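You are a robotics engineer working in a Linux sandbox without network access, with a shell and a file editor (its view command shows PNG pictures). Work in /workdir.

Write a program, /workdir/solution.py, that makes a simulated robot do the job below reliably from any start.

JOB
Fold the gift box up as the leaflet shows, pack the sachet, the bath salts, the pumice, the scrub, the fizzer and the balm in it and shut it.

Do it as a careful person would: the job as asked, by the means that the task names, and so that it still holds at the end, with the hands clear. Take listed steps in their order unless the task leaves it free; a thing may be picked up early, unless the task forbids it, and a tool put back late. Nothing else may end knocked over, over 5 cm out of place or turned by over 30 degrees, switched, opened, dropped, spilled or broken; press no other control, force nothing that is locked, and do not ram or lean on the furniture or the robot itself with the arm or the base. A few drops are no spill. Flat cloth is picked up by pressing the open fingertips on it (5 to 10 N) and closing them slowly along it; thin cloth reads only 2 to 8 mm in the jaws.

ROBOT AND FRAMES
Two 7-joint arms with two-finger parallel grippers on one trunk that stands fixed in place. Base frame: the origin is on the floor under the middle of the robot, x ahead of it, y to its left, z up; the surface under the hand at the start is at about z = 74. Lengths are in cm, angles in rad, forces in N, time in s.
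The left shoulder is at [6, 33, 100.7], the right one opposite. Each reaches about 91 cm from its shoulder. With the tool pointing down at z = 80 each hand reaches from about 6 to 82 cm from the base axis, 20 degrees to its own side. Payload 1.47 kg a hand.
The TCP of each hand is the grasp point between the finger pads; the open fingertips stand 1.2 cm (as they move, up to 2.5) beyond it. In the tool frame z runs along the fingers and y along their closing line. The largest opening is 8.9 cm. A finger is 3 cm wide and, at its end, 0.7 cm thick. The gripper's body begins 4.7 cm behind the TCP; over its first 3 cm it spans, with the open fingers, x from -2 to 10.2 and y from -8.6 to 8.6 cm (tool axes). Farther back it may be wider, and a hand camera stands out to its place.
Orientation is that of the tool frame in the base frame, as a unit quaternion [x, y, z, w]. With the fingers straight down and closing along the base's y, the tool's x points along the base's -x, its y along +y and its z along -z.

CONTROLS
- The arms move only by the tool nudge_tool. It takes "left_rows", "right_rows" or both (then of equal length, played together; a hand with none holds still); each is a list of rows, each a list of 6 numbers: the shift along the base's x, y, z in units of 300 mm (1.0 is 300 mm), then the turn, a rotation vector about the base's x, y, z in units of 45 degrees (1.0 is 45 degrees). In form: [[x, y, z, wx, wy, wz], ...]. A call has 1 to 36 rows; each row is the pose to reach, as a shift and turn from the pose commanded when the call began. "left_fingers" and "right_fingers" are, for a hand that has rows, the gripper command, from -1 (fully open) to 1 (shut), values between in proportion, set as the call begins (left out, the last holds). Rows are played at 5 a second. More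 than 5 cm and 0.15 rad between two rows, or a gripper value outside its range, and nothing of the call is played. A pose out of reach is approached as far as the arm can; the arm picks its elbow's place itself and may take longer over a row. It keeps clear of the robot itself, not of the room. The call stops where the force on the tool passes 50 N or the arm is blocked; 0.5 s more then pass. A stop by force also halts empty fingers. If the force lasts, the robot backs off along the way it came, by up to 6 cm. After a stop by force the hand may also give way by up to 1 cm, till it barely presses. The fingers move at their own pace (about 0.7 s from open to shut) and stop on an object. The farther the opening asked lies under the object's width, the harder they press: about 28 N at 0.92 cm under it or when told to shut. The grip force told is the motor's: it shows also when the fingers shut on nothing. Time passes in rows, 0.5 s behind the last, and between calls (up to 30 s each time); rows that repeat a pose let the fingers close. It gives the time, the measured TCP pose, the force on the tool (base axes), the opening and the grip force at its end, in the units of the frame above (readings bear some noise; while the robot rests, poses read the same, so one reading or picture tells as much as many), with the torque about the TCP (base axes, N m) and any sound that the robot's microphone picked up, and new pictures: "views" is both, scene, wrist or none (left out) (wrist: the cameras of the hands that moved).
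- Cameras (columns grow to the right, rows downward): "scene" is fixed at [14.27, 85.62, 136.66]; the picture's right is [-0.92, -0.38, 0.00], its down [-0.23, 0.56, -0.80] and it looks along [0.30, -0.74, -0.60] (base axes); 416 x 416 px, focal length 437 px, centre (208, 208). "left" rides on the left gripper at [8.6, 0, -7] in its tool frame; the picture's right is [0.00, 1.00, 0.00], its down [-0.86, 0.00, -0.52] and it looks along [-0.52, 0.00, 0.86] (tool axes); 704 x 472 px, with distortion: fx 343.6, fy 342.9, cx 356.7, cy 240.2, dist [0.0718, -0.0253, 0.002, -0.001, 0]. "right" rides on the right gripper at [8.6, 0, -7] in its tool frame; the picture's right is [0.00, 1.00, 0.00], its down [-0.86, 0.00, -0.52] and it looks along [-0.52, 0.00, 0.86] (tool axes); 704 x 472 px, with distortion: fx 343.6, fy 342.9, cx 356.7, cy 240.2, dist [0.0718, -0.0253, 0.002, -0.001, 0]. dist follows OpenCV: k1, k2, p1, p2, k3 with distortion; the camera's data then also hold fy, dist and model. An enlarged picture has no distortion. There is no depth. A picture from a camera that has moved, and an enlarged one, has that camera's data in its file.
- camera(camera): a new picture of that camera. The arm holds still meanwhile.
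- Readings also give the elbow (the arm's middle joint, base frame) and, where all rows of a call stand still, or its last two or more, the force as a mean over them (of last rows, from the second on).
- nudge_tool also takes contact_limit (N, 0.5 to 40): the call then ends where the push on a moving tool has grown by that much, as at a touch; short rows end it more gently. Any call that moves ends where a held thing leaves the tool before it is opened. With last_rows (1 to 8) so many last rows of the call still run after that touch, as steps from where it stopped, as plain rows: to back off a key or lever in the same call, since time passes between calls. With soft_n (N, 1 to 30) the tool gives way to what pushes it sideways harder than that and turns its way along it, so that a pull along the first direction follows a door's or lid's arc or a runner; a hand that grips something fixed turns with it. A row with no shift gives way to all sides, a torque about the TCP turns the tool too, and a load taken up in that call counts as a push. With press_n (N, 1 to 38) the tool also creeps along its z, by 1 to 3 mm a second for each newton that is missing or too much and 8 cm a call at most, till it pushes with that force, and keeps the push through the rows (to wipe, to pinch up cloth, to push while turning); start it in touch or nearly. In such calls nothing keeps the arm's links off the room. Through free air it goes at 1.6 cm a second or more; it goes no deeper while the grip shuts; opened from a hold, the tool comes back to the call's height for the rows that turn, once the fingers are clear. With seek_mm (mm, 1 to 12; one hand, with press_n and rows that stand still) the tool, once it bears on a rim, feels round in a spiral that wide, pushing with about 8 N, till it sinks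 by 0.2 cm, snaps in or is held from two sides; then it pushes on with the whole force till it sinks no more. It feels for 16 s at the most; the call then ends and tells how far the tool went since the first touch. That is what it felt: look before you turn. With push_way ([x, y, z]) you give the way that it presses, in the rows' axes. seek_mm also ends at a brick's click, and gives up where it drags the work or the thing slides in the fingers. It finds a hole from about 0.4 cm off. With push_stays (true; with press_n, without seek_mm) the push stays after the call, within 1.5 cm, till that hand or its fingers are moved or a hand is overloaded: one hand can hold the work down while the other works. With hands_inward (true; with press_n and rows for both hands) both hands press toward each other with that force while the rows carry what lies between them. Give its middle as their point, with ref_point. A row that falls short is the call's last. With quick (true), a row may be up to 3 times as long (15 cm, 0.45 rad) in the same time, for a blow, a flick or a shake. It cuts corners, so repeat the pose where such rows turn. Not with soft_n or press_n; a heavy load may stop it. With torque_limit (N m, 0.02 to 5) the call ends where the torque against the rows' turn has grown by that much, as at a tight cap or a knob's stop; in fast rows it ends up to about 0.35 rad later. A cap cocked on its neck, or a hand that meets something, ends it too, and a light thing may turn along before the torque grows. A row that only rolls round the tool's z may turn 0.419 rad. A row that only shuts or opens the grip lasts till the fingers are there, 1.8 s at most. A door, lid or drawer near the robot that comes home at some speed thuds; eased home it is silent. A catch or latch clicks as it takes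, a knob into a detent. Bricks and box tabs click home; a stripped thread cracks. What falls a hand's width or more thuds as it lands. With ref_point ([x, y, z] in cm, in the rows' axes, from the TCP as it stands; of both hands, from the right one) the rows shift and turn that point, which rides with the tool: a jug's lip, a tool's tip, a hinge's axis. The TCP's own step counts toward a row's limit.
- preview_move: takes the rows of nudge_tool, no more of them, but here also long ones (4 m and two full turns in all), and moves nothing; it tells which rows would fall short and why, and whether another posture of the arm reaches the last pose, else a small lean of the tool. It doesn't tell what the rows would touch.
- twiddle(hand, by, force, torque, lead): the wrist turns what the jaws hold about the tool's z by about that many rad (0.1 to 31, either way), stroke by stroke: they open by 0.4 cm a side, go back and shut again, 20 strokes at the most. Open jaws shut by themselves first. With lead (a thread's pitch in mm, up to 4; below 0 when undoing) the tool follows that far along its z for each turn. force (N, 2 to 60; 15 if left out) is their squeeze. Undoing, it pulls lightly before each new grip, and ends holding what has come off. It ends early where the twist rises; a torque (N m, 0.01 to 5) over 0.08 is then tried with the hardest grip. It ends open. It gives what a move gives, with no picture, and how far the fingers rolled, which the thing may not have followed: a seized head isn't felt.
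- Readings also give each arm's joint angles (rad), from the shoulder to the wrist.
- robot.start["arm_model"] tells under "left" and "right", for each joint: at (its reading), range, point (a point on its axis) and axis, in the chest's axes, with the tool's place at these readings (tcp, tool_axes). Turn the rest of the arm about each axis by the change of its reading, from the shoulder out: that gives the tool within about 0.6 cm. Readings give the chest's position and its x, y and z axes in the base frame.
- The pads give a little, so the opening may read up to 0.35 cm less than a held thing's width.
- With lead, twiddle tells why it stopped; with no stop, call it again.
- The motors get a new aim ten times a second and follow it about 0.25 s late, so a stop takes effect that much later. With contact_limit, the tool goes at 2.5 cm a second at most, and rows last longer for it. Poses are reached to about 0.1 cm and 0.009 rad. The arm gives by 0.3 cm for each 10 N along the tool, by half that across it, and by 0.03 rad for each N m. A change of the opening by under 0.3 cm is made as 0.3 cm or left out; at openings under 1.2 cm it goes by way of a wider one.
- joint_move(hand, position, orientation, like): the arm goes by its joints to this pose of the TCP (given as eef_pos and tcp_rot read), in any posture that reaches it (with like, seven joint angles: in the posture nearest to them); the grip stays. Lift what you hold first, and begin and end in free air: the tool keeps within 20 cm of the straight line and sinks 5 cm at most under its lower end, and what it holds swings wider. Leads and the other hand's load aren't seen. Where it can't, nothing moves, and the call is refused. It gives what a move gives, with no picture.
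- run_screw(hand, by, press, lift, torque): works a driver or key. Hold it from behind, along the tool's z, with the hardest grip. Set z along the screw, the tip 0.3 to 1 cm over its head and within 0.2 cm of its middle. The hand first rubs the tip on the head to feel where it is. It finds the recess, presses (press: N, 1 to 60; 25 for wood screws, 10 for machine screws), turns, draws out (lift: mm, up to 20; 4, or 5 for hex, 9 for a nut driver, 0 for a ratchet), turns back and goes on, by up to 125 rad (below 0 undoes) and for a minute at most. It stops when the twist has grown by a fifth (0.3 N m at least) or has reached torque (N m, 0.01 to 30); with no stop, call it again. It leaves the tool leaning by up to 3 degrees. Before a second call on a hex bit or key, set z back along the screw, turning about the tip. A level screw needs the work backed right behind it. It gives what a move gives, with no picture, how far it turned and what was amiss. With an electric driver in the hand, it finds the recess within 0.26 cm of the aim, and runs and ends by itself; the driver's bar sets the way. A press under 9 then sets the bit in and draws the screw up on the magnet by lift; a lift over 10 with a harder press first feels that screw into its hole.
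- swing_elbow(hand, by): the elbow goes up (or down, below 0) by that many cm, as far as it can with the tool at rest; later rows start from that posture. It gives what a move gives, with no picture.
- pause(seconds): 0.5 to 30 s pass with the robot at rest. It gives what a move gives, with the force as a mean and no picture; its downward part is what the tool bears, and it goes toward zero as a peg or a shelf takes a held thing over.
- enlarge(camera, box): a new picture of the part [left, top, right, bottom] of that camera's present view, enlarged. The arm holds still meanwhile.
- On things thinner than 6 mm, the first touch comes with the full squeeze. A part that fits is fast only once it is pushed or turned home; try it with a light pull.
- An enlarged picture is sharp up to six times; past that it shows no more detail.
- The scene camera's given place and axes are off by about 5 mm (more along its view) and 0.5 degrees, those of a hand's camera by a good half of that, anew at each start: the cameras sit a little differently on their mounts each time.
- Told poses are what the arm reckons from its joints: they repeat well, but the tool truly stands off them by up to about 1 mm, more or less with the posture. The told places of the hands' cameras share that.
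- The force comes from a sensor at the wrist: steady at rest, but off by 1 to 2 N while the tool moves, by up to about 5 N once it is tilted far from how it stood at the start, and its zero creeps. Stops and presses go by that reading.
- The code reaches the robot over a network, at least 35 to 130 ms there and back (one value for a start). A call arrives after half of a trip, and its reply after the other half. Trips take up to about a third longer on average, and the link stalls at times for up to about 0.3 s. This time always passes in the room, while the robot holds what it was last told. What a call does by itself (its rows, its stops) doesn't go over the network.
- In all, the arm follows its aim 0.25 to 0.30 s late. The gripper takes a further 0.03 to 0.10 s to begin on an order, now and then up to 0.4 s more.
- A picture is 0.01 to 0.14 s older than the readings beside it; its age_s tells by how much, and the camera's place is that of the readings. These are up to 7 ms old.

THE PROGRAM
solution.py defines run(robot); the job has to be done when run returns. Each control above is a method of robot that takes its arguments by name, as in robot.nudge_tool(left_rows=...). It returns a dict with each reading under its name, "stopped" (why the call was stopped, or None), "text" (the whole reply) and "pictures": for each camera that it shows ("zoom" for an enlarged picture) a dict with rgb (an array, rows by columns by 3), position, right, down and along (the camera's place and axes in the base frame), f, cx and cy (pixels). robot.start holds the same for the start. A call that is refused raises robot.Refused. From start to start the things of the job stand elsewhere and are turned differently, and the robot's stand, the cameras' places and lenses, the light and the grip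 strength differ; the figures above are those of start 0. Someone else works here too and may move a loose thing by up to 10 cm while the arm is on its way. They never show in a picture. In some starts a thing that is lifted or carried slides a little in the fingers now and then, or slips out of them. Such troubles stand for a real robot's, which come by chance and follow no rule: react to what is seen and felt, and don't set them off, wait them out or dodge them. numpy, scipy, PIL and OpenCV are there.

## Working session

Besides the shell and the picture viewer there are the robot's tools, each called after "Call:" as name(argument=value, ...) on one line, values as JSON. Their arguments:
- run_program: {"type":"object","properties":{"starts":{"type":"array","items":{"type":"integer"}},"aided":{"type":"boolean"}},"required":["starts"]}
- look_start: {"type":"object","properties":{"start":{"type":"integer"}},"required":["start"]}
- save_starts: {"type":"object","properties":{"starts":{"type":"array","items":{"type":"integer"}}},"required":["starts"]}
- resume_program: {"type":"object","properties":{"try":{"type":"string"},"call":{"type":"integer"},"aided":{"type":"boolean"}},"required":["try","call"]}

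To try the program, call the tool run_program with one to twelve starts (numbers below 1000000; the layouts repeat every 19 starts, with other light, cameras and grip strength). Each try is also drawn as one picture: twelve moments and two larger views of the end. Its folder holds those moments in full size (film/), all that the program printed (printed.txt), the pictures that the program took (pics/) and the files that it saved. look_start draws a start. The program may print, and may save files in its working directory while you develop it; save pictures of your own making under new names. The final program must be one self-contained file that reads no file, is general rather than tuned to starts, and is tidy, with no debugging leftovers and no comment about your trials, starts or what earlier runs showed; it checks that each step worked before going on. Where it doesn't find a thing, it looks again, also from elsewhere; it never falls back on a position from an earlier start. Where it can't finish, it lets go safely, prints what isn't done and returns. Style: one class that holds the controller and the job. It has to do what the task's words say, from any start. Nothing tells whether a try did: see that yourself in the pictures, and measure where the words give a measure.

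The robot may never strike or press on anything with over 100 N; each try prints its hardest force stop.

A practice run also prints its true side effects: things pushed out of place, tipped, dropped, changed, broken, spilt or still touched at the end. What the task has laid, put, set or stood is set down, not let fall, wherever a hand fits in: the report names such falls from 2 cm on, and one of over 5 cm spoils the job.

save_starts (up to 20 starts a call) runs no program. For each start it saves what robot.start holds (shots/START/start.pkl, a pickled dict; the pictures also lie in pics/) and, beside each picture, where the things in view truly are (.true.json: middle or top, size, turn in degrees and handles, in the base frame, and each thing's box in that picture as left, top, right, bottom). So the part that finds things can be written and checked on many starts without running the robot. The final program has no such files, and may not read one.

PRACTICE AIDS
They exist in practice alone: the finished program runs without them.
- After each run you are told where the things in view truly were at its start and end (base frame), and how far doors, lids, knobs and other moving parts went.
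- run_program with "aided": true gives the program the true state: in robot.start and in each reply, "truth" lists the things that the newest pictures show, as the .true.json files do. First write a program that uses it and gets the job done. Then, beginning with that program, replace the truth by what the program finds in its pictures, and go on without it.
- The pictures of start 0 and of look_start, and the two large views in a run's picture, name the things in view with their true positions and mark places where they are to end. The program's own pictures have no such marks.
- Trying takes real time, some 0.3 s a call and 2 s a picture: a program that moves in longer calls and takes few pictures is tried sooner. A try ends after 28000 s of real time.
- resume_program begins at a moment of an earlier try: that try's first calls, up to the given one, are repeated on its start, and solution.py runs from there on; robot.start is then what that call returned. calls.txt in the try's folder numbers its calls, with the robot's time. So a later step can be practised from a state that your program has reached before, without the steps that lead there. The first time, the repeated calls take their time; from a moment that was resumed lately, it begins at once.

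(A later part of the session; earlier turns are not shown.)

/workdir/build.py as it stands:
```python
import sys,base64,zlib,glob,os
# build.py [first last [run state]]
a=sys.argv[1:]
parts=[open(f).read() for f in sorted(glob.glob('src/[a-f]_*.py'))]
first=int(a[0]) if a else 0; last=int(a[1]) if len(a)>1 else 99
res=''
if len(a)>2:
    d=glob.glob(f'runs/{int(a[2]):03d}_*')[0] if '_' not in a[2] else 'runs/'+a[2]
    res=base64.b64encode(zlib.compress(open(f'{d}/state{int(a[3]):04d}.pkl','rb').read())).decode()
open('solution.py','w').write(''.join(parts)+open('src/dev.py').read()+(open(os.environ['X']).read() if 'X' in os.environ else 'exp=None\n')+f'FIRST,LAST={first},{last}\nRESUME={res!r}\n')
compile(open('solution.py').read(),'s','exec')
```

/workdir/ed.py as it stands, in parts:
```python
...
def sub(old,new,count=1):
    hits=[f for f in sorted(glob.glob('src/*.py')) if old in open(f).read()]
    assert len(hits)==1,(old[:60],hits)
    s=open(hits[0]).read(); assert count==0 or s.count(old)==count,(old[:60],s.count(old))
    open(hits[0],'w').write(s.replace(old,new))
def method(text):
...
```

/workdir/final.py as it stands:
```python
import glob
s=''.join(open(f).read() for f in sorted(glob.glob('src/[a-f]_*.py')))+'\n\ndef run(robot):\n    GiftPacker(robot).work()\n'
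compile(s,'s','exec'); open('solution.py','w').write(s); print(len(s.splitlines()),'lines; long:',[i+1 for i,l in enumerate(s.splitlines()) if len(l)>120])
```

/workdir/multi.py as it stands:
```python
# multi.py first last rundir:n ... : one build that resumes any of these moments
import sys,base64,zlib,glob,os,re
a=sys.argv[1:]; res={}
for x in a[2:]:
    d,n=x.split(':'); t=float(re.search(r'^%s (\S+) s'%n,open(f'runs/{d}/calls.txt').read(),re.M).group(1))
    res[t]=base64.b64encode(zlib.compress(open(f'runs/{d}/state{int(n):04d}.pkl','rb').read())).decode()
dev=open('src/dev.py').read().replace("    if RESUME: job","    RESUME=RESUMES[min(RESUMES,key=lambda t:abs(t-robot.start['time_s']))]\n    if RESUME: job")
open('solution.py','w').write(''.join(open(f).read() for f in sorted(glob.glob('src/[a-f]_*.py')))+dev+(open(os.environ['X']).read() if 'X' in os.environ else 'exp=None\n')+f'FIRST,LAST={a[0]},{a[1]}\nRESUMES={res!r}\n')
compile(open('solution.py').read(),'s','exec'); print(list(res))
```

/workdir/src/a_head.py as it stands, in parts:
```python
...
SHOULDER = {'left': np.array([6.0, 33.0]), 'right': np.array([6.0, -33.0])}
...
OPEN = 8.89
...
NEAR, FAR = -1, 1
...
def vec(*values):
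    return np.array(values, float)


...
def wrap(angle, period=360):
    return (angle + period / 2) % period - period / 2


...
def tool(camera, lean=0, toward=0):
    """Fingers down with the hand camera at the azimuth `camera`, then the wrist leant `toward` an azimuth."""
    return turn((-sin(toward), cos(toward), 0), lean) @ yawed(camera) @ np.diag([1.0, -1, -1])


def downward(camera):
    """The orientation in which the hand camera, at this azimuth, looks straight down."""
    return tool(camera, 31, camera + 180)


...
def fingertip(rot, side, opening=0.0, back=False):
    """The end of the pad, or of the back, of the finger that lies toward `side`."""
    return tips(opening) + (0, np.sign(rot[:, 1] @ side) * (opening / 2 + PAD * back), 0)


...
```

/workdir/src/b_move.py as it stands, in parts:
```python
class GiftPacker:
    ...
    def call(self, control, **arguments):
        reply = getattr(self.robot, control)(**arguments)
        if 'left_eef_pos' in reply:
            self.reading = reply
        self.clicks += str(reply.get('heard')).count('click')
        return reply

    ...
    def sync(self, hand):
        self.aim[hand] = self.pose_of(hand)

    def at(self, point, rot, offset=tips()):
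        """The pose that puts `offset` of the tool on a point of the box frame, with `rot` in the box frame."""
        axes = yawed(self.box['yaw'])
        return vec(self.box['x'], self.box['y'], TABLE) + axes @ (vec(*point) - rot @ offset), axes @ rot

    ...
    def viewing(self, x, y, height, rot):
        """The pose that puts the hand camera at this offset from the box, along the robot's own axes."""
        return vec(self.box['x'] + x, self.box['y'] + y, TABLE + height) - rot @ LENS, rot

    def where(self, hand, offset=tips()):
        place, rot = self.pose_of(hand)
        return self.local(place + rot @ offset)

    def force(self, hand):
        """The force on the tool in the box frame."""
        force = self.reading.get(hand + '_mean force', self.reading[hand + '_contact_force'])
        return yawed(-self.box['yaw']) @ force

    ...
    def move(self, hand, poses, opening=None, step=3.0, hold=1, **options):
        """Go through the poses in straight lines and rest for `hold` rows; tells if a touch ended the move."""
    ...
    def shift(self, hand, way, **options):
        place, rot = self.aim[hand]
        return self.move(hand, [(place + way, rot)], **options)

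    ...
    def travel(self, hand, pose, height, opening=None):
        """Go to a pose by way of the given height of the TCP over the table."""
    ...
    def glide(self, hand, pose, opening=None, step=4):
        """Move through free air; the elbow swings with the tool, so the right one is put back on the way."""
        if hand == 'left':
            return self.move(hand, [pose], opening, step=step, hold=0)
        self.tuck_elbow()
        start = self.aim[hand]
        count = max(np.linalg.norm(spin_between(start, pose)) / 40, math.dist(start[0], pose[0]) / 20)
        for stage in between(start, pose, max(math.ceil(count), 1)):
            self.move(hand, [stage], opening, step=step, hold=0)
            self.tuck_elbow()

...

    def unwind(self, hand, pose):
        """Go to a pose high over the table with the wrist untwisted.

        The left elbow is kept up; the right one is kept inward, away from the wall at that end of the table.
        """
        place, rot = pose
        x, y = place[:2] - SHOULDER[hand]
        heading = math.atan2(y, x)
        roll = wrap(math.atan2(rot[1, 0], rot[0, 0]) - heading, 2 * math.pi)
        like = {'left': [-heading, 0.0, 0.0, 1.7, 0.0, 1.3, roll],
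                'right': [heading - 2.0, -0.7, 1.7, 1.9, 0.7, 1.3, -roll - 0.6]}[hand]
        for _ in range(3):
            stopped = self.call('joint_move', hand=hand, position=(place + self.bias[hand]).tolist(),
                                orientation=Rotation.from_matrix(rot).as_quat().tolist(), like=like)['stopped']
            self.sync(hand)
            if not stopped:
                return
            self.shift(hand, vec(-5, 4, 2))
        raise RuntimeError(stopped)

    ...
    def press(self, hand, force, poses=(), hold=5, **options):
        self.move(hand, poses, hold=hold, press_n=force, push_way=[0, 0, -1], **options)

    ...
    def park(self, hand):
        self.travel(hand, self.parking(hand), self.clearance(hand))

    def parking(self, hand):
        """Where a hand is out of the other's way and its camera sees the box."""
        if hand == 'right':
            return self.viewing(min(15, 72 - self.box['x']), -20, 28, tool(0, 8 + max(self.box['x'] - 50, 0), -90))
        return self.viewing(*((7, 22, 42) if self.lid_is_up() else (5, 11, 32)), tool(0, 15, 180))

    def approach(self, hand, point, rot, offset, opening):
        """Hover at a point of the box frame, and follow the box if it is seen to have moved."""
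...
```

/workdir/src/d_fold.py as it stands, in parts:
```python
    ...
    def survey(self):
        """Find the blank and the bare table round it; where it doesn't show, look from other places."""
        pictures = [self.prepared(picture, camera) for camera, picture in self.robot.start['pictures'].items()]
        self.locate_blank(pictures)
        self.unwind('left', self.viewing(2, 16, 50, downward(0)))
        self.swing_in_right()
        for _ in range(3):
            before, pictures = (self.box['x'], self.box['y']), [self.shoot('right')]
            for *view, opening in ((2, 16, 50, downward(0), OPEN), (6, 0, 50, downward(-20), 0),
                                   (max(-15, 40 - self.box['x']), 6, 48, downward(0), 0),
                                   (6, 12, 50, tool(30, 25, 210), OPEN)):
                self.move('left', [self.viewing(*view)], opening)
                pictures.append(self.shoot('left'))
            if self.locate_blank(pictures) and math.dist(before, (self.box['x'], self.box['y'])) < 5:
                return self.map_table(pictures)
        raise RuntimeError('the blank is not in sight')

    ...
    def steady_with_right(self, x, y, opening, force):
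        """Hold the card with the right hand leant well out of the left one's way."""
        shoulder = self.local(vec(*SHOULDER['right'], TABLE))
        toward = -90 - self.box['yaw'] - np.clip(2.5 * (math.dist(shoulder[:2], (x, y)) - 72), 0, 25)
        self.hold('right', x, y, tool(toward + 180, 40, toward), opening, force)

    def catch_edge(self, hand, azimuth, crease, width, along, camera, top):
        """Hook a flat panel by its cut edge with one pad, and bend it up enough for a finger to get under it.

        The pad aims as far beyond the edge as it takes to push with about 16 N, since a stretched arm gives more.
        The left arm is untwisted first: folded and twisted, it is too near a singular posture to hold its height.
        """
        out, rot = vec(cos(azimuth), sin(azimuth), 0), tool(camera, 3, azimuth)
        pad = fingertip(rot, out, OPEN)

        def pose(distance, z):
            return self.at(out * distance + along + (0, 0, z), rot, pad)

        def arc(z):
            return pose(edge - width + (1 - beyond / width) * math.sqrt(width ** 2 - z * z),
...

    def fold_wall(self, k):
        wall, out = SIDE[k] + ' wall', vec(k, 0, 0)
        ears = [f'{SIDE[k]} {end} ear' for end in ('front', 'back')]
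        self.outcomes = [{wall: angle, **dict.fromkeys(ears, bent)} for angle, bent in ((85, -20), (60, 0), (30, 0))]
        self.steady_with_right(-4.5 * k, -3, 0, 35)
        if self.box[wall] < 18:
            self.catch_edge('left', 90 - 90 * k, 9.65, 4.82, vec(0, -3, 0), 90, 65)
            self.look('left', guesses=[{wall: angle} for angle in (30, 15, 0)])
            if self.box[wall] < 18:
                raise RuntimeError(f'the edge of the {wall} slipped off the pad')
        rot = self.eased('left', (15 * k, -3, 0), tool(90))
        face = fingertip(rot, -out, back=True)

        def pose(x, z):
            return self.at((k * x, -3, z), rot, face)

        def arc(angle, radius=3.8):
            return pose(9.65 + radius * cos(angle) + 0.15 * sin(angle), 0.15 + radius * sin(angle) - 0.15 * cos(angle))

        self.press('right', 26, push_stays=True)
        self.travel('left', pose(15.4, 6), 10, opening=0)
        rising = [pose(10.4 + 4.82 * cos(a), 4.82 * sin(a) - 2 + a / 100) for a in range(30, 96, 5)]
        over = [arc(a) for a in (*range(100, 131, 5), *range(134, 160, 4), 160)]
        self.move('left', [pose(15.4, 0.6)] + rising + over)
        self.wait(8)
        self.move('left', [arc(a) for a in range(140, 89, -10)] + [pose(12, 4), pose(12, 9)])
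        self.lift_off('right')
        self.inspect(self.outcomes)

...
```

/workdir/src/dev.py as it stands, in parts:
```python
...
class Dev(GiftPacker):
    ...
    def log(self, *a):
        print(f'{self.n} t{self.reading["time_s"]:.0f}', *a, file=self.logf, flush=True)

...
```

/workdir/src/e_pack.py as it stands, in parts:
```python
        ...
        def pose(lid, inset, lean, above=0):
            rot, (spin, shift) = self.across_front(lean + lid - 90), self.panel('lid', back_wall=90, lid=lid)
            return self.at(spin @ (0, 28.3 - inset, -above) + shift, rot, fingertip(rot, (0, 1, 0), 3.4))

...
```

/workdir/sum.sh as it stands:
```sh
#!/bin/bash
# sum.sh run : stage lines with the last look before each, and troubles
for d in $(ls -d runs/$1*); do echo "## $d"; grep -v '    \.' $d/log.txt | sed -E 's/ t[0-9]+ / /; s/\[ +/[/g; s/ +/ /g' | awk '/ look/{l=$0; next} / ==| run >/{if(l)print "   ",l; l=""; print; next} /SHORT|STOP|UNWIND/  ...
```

```bash
cd /workdir && cat > p.py <<'EOF'
from ed import *
sub('''        if hand == 'left':
            self.park(hand)
            self.unwind(hand, (self.aim[hand][0], pose(crease, 0)[1]))
''','')
sub('''        The left arm is untwisted first: folded and twisted, it is too near a singular posture to hold its height.
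''','')
method('''
    def unwind(self, hand, pose, inward=True):
        """Go to a pose high over the table with the wrist untwisted, and the elbow inward or else straight up."""
        (place, rot), side = pose, np.sign(SHOULDER[hand][1])
        x, y = place[:2] - SHOULDER[hand]
        heading = math.atan2(y, x)
        roll = wrap(math.atan2(rot[1, 0], rot[0, 0]) - heading, 2 * math.pi)
        like = vec(-side * heading, 0, 0, 1.7, 0, 1.3, side * roll) + inward * vec(-2, -0.7, 1.7, 0.2, 0.7, 0, -0.6)
        for _ in range(3):
            stopped = self.call('joint_move', hand=hand, position=(place + self.bias[hand]).tolist(),
                                orientation=Rotation.from_matrix(rot).as_quat().tolist(), like=like.tolist())['stopped']
            self.sync(hand)
            if not stopped:
                return
            self.shift(hand, vec(-5, 4, 2))
        raise RuntimeError(stopped)
''')
sub("self.unwind('left', self.viewing(2, 16, 50, downward(0)))","self.unwind('left', self.viewing(2, 16, 50, downward(0)), inward=False)")
sub('''    def fold_wall(self, k):
''','''    def fold_wall(self, k):
        """Catch a side wall by its edge, then push it over with the backs of the shut fingers.

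        Close to its shoulder the left arm holds its height only with the elbow inward, clear of a singular posture.
        """
''')
sub('''        if self.box[wall] < 18:
            self.catch_edge(''','''        if self.box[wall] < 18:
            if k == NEAR and self.box['x'] < 54:
                self.unwind('left', (self.parking('left')[0], tool(90)))
            self.catch_edge(''')
sub('''    def unwind(self, hand, pose):
        self.log('UNWIND', hand); super().unwind(hand, pose)''','''    def unwind(self, hand, pose, **k):
        self.log('UNWIND', hand); super().unwind(hand, pose, **k)''')
EOF
python3 p.py && python3 final.py && python3 multi.py 1 3 087_start254:75 086_start228:$(grep "== the near wall" runs/086_start228/log.txt | cut -d' ' -f1) 086_start230:$(grep "== the near wall" runs/086_start230/log.txt | cut -d' ' -f1); grep "== the near wall" runs/086_start2{28,30}/log.txt
```

```text
1373 lines; long: []
[102.4, 90.8, 57.2]
runs/086_start228/log.txt:74 t91 == the near wall
runs/086_start230/log.txt:44 t57 == the near wall
```

Call:
resume_program(try="087_start254", call=75, aided=true)

```text
start 254: the program ran to its end; ended at 279 s after 137 calls; force stops 0; side effects: none; picture: runs/091_start254/film.png
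truly, at the start (base frame, cm): gift box middle [42.4, 7.2, 74.1], turned -6.0 degrees; sachet middle [46.4, -22.9, 75.6], turned 9.0 degrees; gift box inside top [42.4, 7.3, 74.3], turned -6.0 degrees; bath salts middle [56.4, -39.7, 75.7], turned 0.0 degrees; pumice middle [47.0, -31.7, 75.5], turned 5.0 degrees; scrub middle [47.8, -40.4, 75.6], turned -3.0 degrees; fizzer middle [55.1, -22.1, 75.6], turned 5.0 degrees; balm middle [55.7, -30.9, 75.4], turned 15.0 degrees; gift box front wall middle [41.3, -3.4, 74.1], turned to -0.0 degrees (shut 90.0, open 0.0); gift box right side middle [54.4, 6.0, 74.1], turned to 0.0 degrees (shut 90.0, open 0.0); gift box wall top middle [41.0, -6.1, 74.1], turned to -0.0 degrees (shut 90.0, open 0.0); gift box right front ear middle [53.3, -4.7, 74.1], turned to -0.0 degrees (shut 90.0, open 0.0); gift box inner wall middle [40.8, -8.8, 74.1], turned to 0.0 degrees (shut 90.0, open 0.0); gift box back wall middle [43.4, 17.7, 74.1], turned to -0.0 degrees (shut 90.0, open 0.0); gift box leaflet middle [70.1, 10.2, 87.3], turned -98.0 degrees; gift box right back ear middle [55.4, 16.4, 74.1], turned to 0.0 degrees (shut 90.0, open 0.0)
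truly, at the end (base frame, cm): gift box middle [42.6, 20.6, 74.2], turned -1.0 degrees; sachet middle [46.4, -22.9, 75.6], turned 9.0 degrees; gift box inside top [42.6, 20.8, 74.3], turned -1.0 degrees; scrub middle [47.8, -40.4, 75.6], turned -3.0 degrees; gift box inner wall middle [42.3, 4.6, 74.2], turned to -0.0 degrees (shut 90.0, open 0.0); gift box back wall middle [42.8, 31.2, 74.2], turned to 0.0 degrees (shut 90.0, open 0.0); gift box wall top middle [42.3, 7.3, 74.2], turned to 0.1 degrees (shut 90.0, open 0.0); gift box right front ear middle [54.4, 9.6, 74.2], turned to 0.0 degrees (shut 90.0, open 0.0); gift box front wall middle [42.4, 10.0, 74.2], turned to 0.0 degrees (shut 90.0, open 0.0); gift box lid middle [42.9, 41.2, 74.2], turned to -0.0 degrees (shut 90.0, open 0.0); gift box leaflet middle [70.1, 10.2, 87.3], turned -98.0 degrees; gift box left back ear middle [30.7, 31.3, 74.2], turned to 0.0 degrees (shut 90.0, open 0.0); gift box right back ear middle [54.8, 30.9, 74.2], turned to 0.0 degrees (shut 90.0, open 0.0); gift box left lid wing middle [31.9, 41.7, 74.2], turned to 0.1 degrees (shut 90.0, open 0.0); gift box left side middle [30.5, 20.8, 74.2], turned to 0.0 degrees (shut 90.0, open 0.0); gift box right lid wing middle [54.0, 41.3, 74.2], turned to 0.1 degrees (shut 90.0, open 0.0)
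truly, parts that move: gift box front wall turns from 90 (shut) to 0 (open) degrees: -0 at the start, -0 to 0.1 on the way, 0 at the end; gift box right side turns from 90 (shut) to 0 (open) degrees: 0 at the start, 0 to 0 on the way, 0 at the end; gift box wall top turns from 90 (shut) to 0 (open) degrees: -0 at the start, -0 to 0.1 on the way, 0.1 at the end; gift box right front ear turns from 90 (shut) to 0 (open) degrees: -0 at the start, -0 to -0 on the way, 0 at the end; gift box inner wall turns from 90 (shut) to 0 (open) degrees: 0 at the start, 0 to 0 on the way, -0 at the end; gift box back wall turns from 90 (shut) to 0 (open) degrees: -0 at the start, -0 to -0 on the way, 0 at the end; gift box right back ear turns from 90 (shut) to 0 (open) degrees: 0 at the start, 0 to 0 on the way, 0 at the end; gift box left back ear turns from 90 (shut) to 0 (open) degrees: 0 at the start, 0 to 0 on the way, 0 at the end
the near wall: it found no way there; nothing moved
the near wall: it found no way there; nothing moved
the near wall: it found no way there; nothing moved
the near wall: it found no way there; nothing moved
the near wall: the edge of the near wall slipped off the pad
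run > fold_sides > ensure > ensure RuntimeError('the near wall has failed')
```

```bash
cd /workdir && d=$(ls -d runs/091_*); sed -E 's/\[ +/[/g; s/ +/ /g' $d/log.txt | awk '/== the far back/{exit} {print}' | grep -E "==|look|UNW|unwind|SHORT|STOP| l \[-?[0-9.]+ -?[0-9.]+ (-|0\.|1\.)" | sed -E 's/ t[0-9]+ \. move//; s/look[0-9]+ //; s/e\([^)]*\)//' | cut -c1-120; ./sum.sh 091 | tail -14
```

```text
75 t102 == laying the blank square
75 t102 == the near wall
81 t109 r 119/130 41.65 20.01 -0.5 
84 t114 UNWIND left
99 t133 lr 360/368 41.80 20.23 -0.5 
105 t140 r 119/130 41.77 20.14 -0.5 
108 t146 UNWIND left
123 t164 lr 355/362 41.91 20.30 -0.5 
129 t172 r 119/130 41.90 20.20 -0.6 
132 t178 UNWIND left
147 t196 lr 346/347 42.06 20.39 -0.6 
153 t204 r 117/128 42.01 20.28 -0.7 
156 t209 UNWIND left
171 t228 lr 325/353 42.17 20.45 -0.6 
177 t235 r 119/130 42.16 20.36 -0.7 
180 t241 UNWIND left
181 t243 . unwind l [-1.64 10.96 20.65] [0.3 -0.3 -0.8] 0.0 g22 [-1.4 -1.1 1. 2.4 0.8 1.6 0.9]
185 t248 l 49/63 42.39 20.65 -0.4 
186 l [-10.52 -2.98 -0.18] [0.4 -0.1 -0.8] 8.88 g0 [-0.8 -1.3 1.6 2.8 1.5 1.3 1.2]
187 l [-10.44 -2.97 -0.91] [0.4 0. -0.6] 8.88 g0 [-0.8 -1.3 1.6 2.8 1.5 1.3 1.2]
188 l [-10.56 -2.97 -1.01] [-0.9 0.1 4.4] 8.92 g2 [-0.8 -1.3 1.6 2.8 1.5 1.3 1.2]
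189 l [-9.6 -2.9 -1.01] [-11.9 -0.1 4.8] 8.92 g1 [-0.9 -1.5 1.6 2.7 1.6 1.5 1.1]
190 l [-9.6 -2.9 -1.01] [-11.6 0. 4.7] 8.92 g1 [-0.9 -1.5 1.6 2.7 1.6 1.5 1.1]
190 t256 SHORT left 1.84 [-0.852, -1.517, 1.607, 2.721, 1.6, 1.475, 1.134]
191 l [-9.07 -2.91 -0.57] [-10.9 1. -1.7] 8.92 g1 [-0.9 -1.6 1.6 2.7 1.6 1.5 1.1]
191 t257 SHORT left 4.4 [-0.859, -1.564, 1.592, 2.714, 1.607, 1.513, 1.131]
193 t259 l 49/67 43.18 20.77 -0.3 
208 t279 lr 343/353 42.61 20.59 -1.0 
## runs/091_start254
75 == laying the blank square
75 == the near wall
84 UNWIND left
108 UNWIND left
132 UNWIND left
156 UNWIND left
180 UNWIND left
190 SHORT left 1.84 [-0.852, -1.517, 1.607, 2.721, 1.6, 1.475, 1.134]
191 SHORT left 4.4 [-0.859, -1.564, 1.592, 2.714, 1.607, 1.513, 1.131]
    208 343/353 42.61 20.59 -1.0 e(0.0 -0.0 -0.0)
208 run > fold_sides > ensure > ensure RuntimeError('the near wall has failed')
```

```bash
cd /workdir && cat > x.py <<'EOF'
def exp(j):
    def say(tag):
        print(tag, j.where('left'), j.force('left').round(1), np.round(j.reading['left_joint angles'],2), np.round(j.reading['left_elbow'],1))
    j.steady_with_right(4.5, -3, 0, 35)
    out, rot = vec(-1,0,0), tool(90, 3, 180)
    pad = fingertip(rot, out, OPEN)
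    def pose(d, z): return j.at(out*d + (0,-3,z), rot, pad)
    j.approach('left', out*15.17+(0,-3,5), rot, pad, OPEN); say('hover')
    j.call('swing_elbow',hand='left',by=5); say('swung up')
    j.move('left',[pose(15.07,0.8)],step=1.5,hold=3); say('low')
    j.move('left',[pose(15.17,10)]); say('high')
    place, r = j.aim['left']; q = j.reading['left_joint angles']
    x, y = (place - 27 * r[:, 2])[:2] - SHOULDER['left']; heading = math.atan2(y, x)
    like=[-heading, q[1], 0, q[3], 0, q[5], wrap(math.atan2(r[1, 0], r[0, 0]) - heading, 2 * math.pi)]
    j.call('joint_move', hand='left', position=place.tolist(), orientation=Rotation.from_matrix(r).as_quat().tolist(), like=like); j.sync('left'); print(np.round(like,2)); say('jm')
    j.move('left',[pose(15.17,5)]); say('hover')
    j.move('left',[pose(15.07,0.8)],step=1.5,hold=3); say('low')
    j.move('left',[pose(15.07,0.1)]); say('0.1')
    for i in range(2): j.press('left',5,hold=4); say('press')
    j.press('left',5,[pose(13.67,0.1)],step=0.25,hold=2); say('push')
EOF
X=x.py python3 build.py 0 0 087_start254 75
```

```text
(no output)
```

Call:
resume_program(try="087_start254", call=75)

```text
start 254: the program ran to its end; ended at 136 s after 23 calls; force stops 0; side effects: gift box is still touched; gift box left side is still touched; picture: runs/092_start254/film.png
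truly, at the start (base frame, cm): gift box middle [42.4, 7.2, 74.1], turned -6.0 degrees; sachet middle [46.4, -22.9, 75.6], turned 9.0 degrees; gift box inside top [42.4, 7.3, 74.3], turned -6.0 degrees; bath salts middle [56.4, -39.7, 75.7], turned 0.0 degrees; pumice middle [47.0, -31.7, 75.5], turned 5.0 degrees; scrub middle [47.8, -40.4, 75.6], turned -3.0 degrees; fizzer middle [55.1, -22.1, 75.6], turned 5.0 degrees; balm middle [55.7, -30.9, 75.4], turned 15.0 degrees; gift box front wall middle [41.3, -3.4, 74.1], turned to -0.0 degrees (shut 90.0, open 0.0); gift box right side middle [54.4, 6.0, 74.1], turned to 0.0 degrees (shut 90.0, open 0.0); gift box wall top middle [41.0, -6.1, 74.1], turned to -0.0 degrees (shut 90.0, open 0.0); gift box right front ear middle [53.3, -4.7, 74.1], turned to -0.0 degrees (shut 90.0, open 0.0); gift box inner wall middle [40.8, -8.8, 74.1], turned to 0.0 degrees (shut 90.0, open 0.0); gift box back wall middle [43.4, 17.7, 74.1], turned to -0.0 degrees (shut 90.0, open 0.0); gift box leaflet middle [70.1, 10.2, 87.3], turned -98.0 degrees; gift box right back ear middle [55.4, 16.4, 74.1], turned to 0.0 degrees (shut 90.0, open 0.0)
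truly, at the end (base frame, cm): gift box middle [42.0, 20.4, 74.1], turned 0.0 degrees; gift box inside top [42.0, 20.5, 74.3], turned 0.0 degrees; bath salts middle [56.4, -39.7, 75.7], turned 0.0 degrees; gift box left side middle [30.0, 20.4, 74.1], turned to -0.0 degrees (shut 90.0, open 0.0); gift box front wall middle [42.0, 9.8, 74.2], turned to 0.0 degrees (shut 90.0, open 0.0); gift box left front ear middle [29.9, 9.7, 74.2], turned to 0.0 degrees (shut 90.0, open 0.0); gift box right side middle [54.1, 20.3, 74.2], turned to 0.0 degrees (shut 90.0, open 0.0); gift box right front ear middle [54.0, 9.5, 74.2], turned to 0.0 degrees (shut 90.0, open 0.0); gift box wall top middle [41.9, 7.0, 74.2], turned to 0.1 degrees (shut 90.0, open 0.0); gift box inner wall middle [41.9, 4.4, 74.2], turned to -0.0 degrees (shut 90.0, open 0.0); gift box left back ear middle [30.0, 30.9, 74.2], turned to 0.0 degrees (shut 90.0, open 0.0); gift box back wall middle [42.1, 30.9, 74.2], turned to 0.0 degrees (shut 90.0, open 0.0); gift box right back ear middle [54.1, 30.8, 74.2], turned to 0.0 degrees (shut 90.0, open 0.0); gift box leaflet middle [70.1, 10.2, 87.3], turned -98.0 degrees; gift box left lid wing middle [31.1, 41.4, 74.2], turned to 0.1 degrees (shut 90.0, open 0.0); gift box lid middle [42.2, 41.0, 74.2], turned to -0.0 degrees (shut 90.0, open 0.0)
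truly, parts that move: gift box front wall turns from 90 (shut) to 0 (open) degrees: -0 at the start, -0 to -0 on the way, 0 at the end; gift box right side turns from 90 (shut) to 0 (open) degrees: 0 at the start, 0 to 0 on the way, 0 at the end; gift box wall top turns from 90 (shut) to 0 (open) degrees: -0 at the start, -0 to 0.1 on the way, 0.1 at the end; gift box right front ear turns from 90 (shut) to 0 (open) degrees: -0 at the start, -0 to -0 on the way, 0 at the end; gift box inner wall turns from 90 (shut) to 0 (open) degrees: 0 at the start, 0 to 0 on the way, -0 at the end; gift box back wall turns from 90 (shut) to 0 (open) degrees: -0 at the start, -0 to -0 on the way, 0 at the end; gift box right back ear turns from 90 (shut) to 0 (open) degrees: 0 at the start, 0 to 0 on the way, 0 at the end; gift box left back ear turns from 90 (shut) to 0 (open) degrees: 0 at the start, 0 to 0 on the way, 0 at the end
hover [-10.83  -3.27   4.01] [ 0.5 -0.1 -0.4] [-0.11 -0.38  0.81  2.88  0.47  0.54  1.82] [ -1.   28.4 129.3]
swung up [-10.84  -3.28   3.99] [ 0.4 -0.2 -0.7] [ 0.07 -0.33  0.6   2.89  0.31  0.51  1.93] [  0.3  30.4 129.8]
low [-10.53  -2.99  -0.21] [ 0.7 -0.  -0.5] [-0.06 -0.12  0.69  2.9   0.14  0.29  2.05] [  6.8  29.7 130.3]
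high [-10.68  -3.     9.07] [ 0.6  0.  -0.9] [ 0.09 -0.52  0.53  2.84  0.34  0.75  1.88] [ -5.   31.3 128.3]
[ 0.58 -0.52  0.    2.84  0.    0.75  2.15]
jm [-10.64  -2.95   8.97] [ 0.1  0.5 -0.7] [ 0.52 -0.46  0.05  2.85 -0.01  0.71  2.14] [ -1.3  36.9 129.3]
hover [-10.7   -3.04   4.06] [ 0.4  0.  -0.6] [ 0.5  -0.29  0.07  2.9  -0.01  0.49  2.15] [  2.9  34.3 130.3]
low [-10.56  -3.03  -0.15] [ 0.9 -0.1 -0.4] [ 0.47 -0.1   0.09  2.91 -0.06  0.29  2.19] [  7.8  31.5 130.4]
0.1 [-10.62  -3.08  -0.85] [ 0.8  0.1 -0.7] [ 0.46 -0.06  0.1   2.91 -0.08  0.26  2.2 ] [  8.8  31.1 130.3]
press [-10.61  -3.05  -0.97] [-0.9  0.6  4.6] [ 0.46 -0.06  0.09  2.9  -0.07  0.26  2.19] [  9.   31.  130.2]
press [-10.61  -3.05  -0.98] [-1.3  0.2  4.7] [ 0.46 -0.06  0.09  2.9  -0.07  0.26  2.19] [  9.   31.  130.2]
push [-9.73 -3.06 -1.04] [-9.2 -0.6  5.8] [ 0.45 -0.03  0.09  2.87 -0.06  0.28  2.16] [  9.7  30.7 130.1]
done 98 136.3
```

```bash
cd /workdir && cat > p.py <<'EOF'
from ed import *
method('''
    def unwind(self, hand, pose, bends=(0.0, 1.7, 1.3)):
        """Go to a pose high over the table with the wrist untwisted.

        The left elbow is put straight up, with the shoulder, elbow and wrist bent about as given; the right one
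        is kept inward, away from the wall at that end of the table.
        """
        place, rot = pose
        x, y = place[:2] - SHOULDER[hand]
        heading = math.atan2(y, x)
        roll = wrap(math.atan2(rot[1, 0], rot[0, 0]) - heading, 2 * math.pi)
        like = {'left': [-heading, bends[0], 0.0, bends[1], 0.0, bends[2], roll],
                'right': [heading - 2.0, -0.7, 1.7, 1.9, 0.7, 1.3, -roll - 0.6]}[hand]
        for _ in range(3):
            stopped = self.call('joint_move', hand=hand, position=(place + self.bias[hand]).tolist(),
                                orientation=Rotation.from_matrix(rot).as_quat().tolist(), like=like)['stopped']
            self.sync(hand)
            if not stopped:
                return
            self.shift(hand, vec(-5, 4, 2))
        raise RuntimeError(stopped)
''')
sub(", inward=False)",")")
sub("Close to its shoulder the left arm holds its height only with the elbow inward, clear of a singular posture.","Close to its shoulder the left arm keeps clear of a singular posture only with its elbow straight up.")
sub('''                self.unwind('left', (self.parking('left')[0], tool(90)))
''','''                self.travel('left', self.at((-10.7, -3, 11.5), tool(90, 3, 180)), 14, OPEN)
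                with contextlib.suppress(self.robot.Refused):
                    self.unwind('left', self.aim['left'], self.reading['left_joint angles'][1::2])
''')
sub('''    def unwind(self, hand, pose, **k):
        self.log('UNWIND', hand); super().unwind(hand, pose, **k)''','''    def unwind(self, hand, *a):
        self.log('UNWIND', hand); super().unwind(hand, *a)''')
EOF
python3 p.py && python3 final.py && python3 build.py
```

```text
1380 lines; long: []
```

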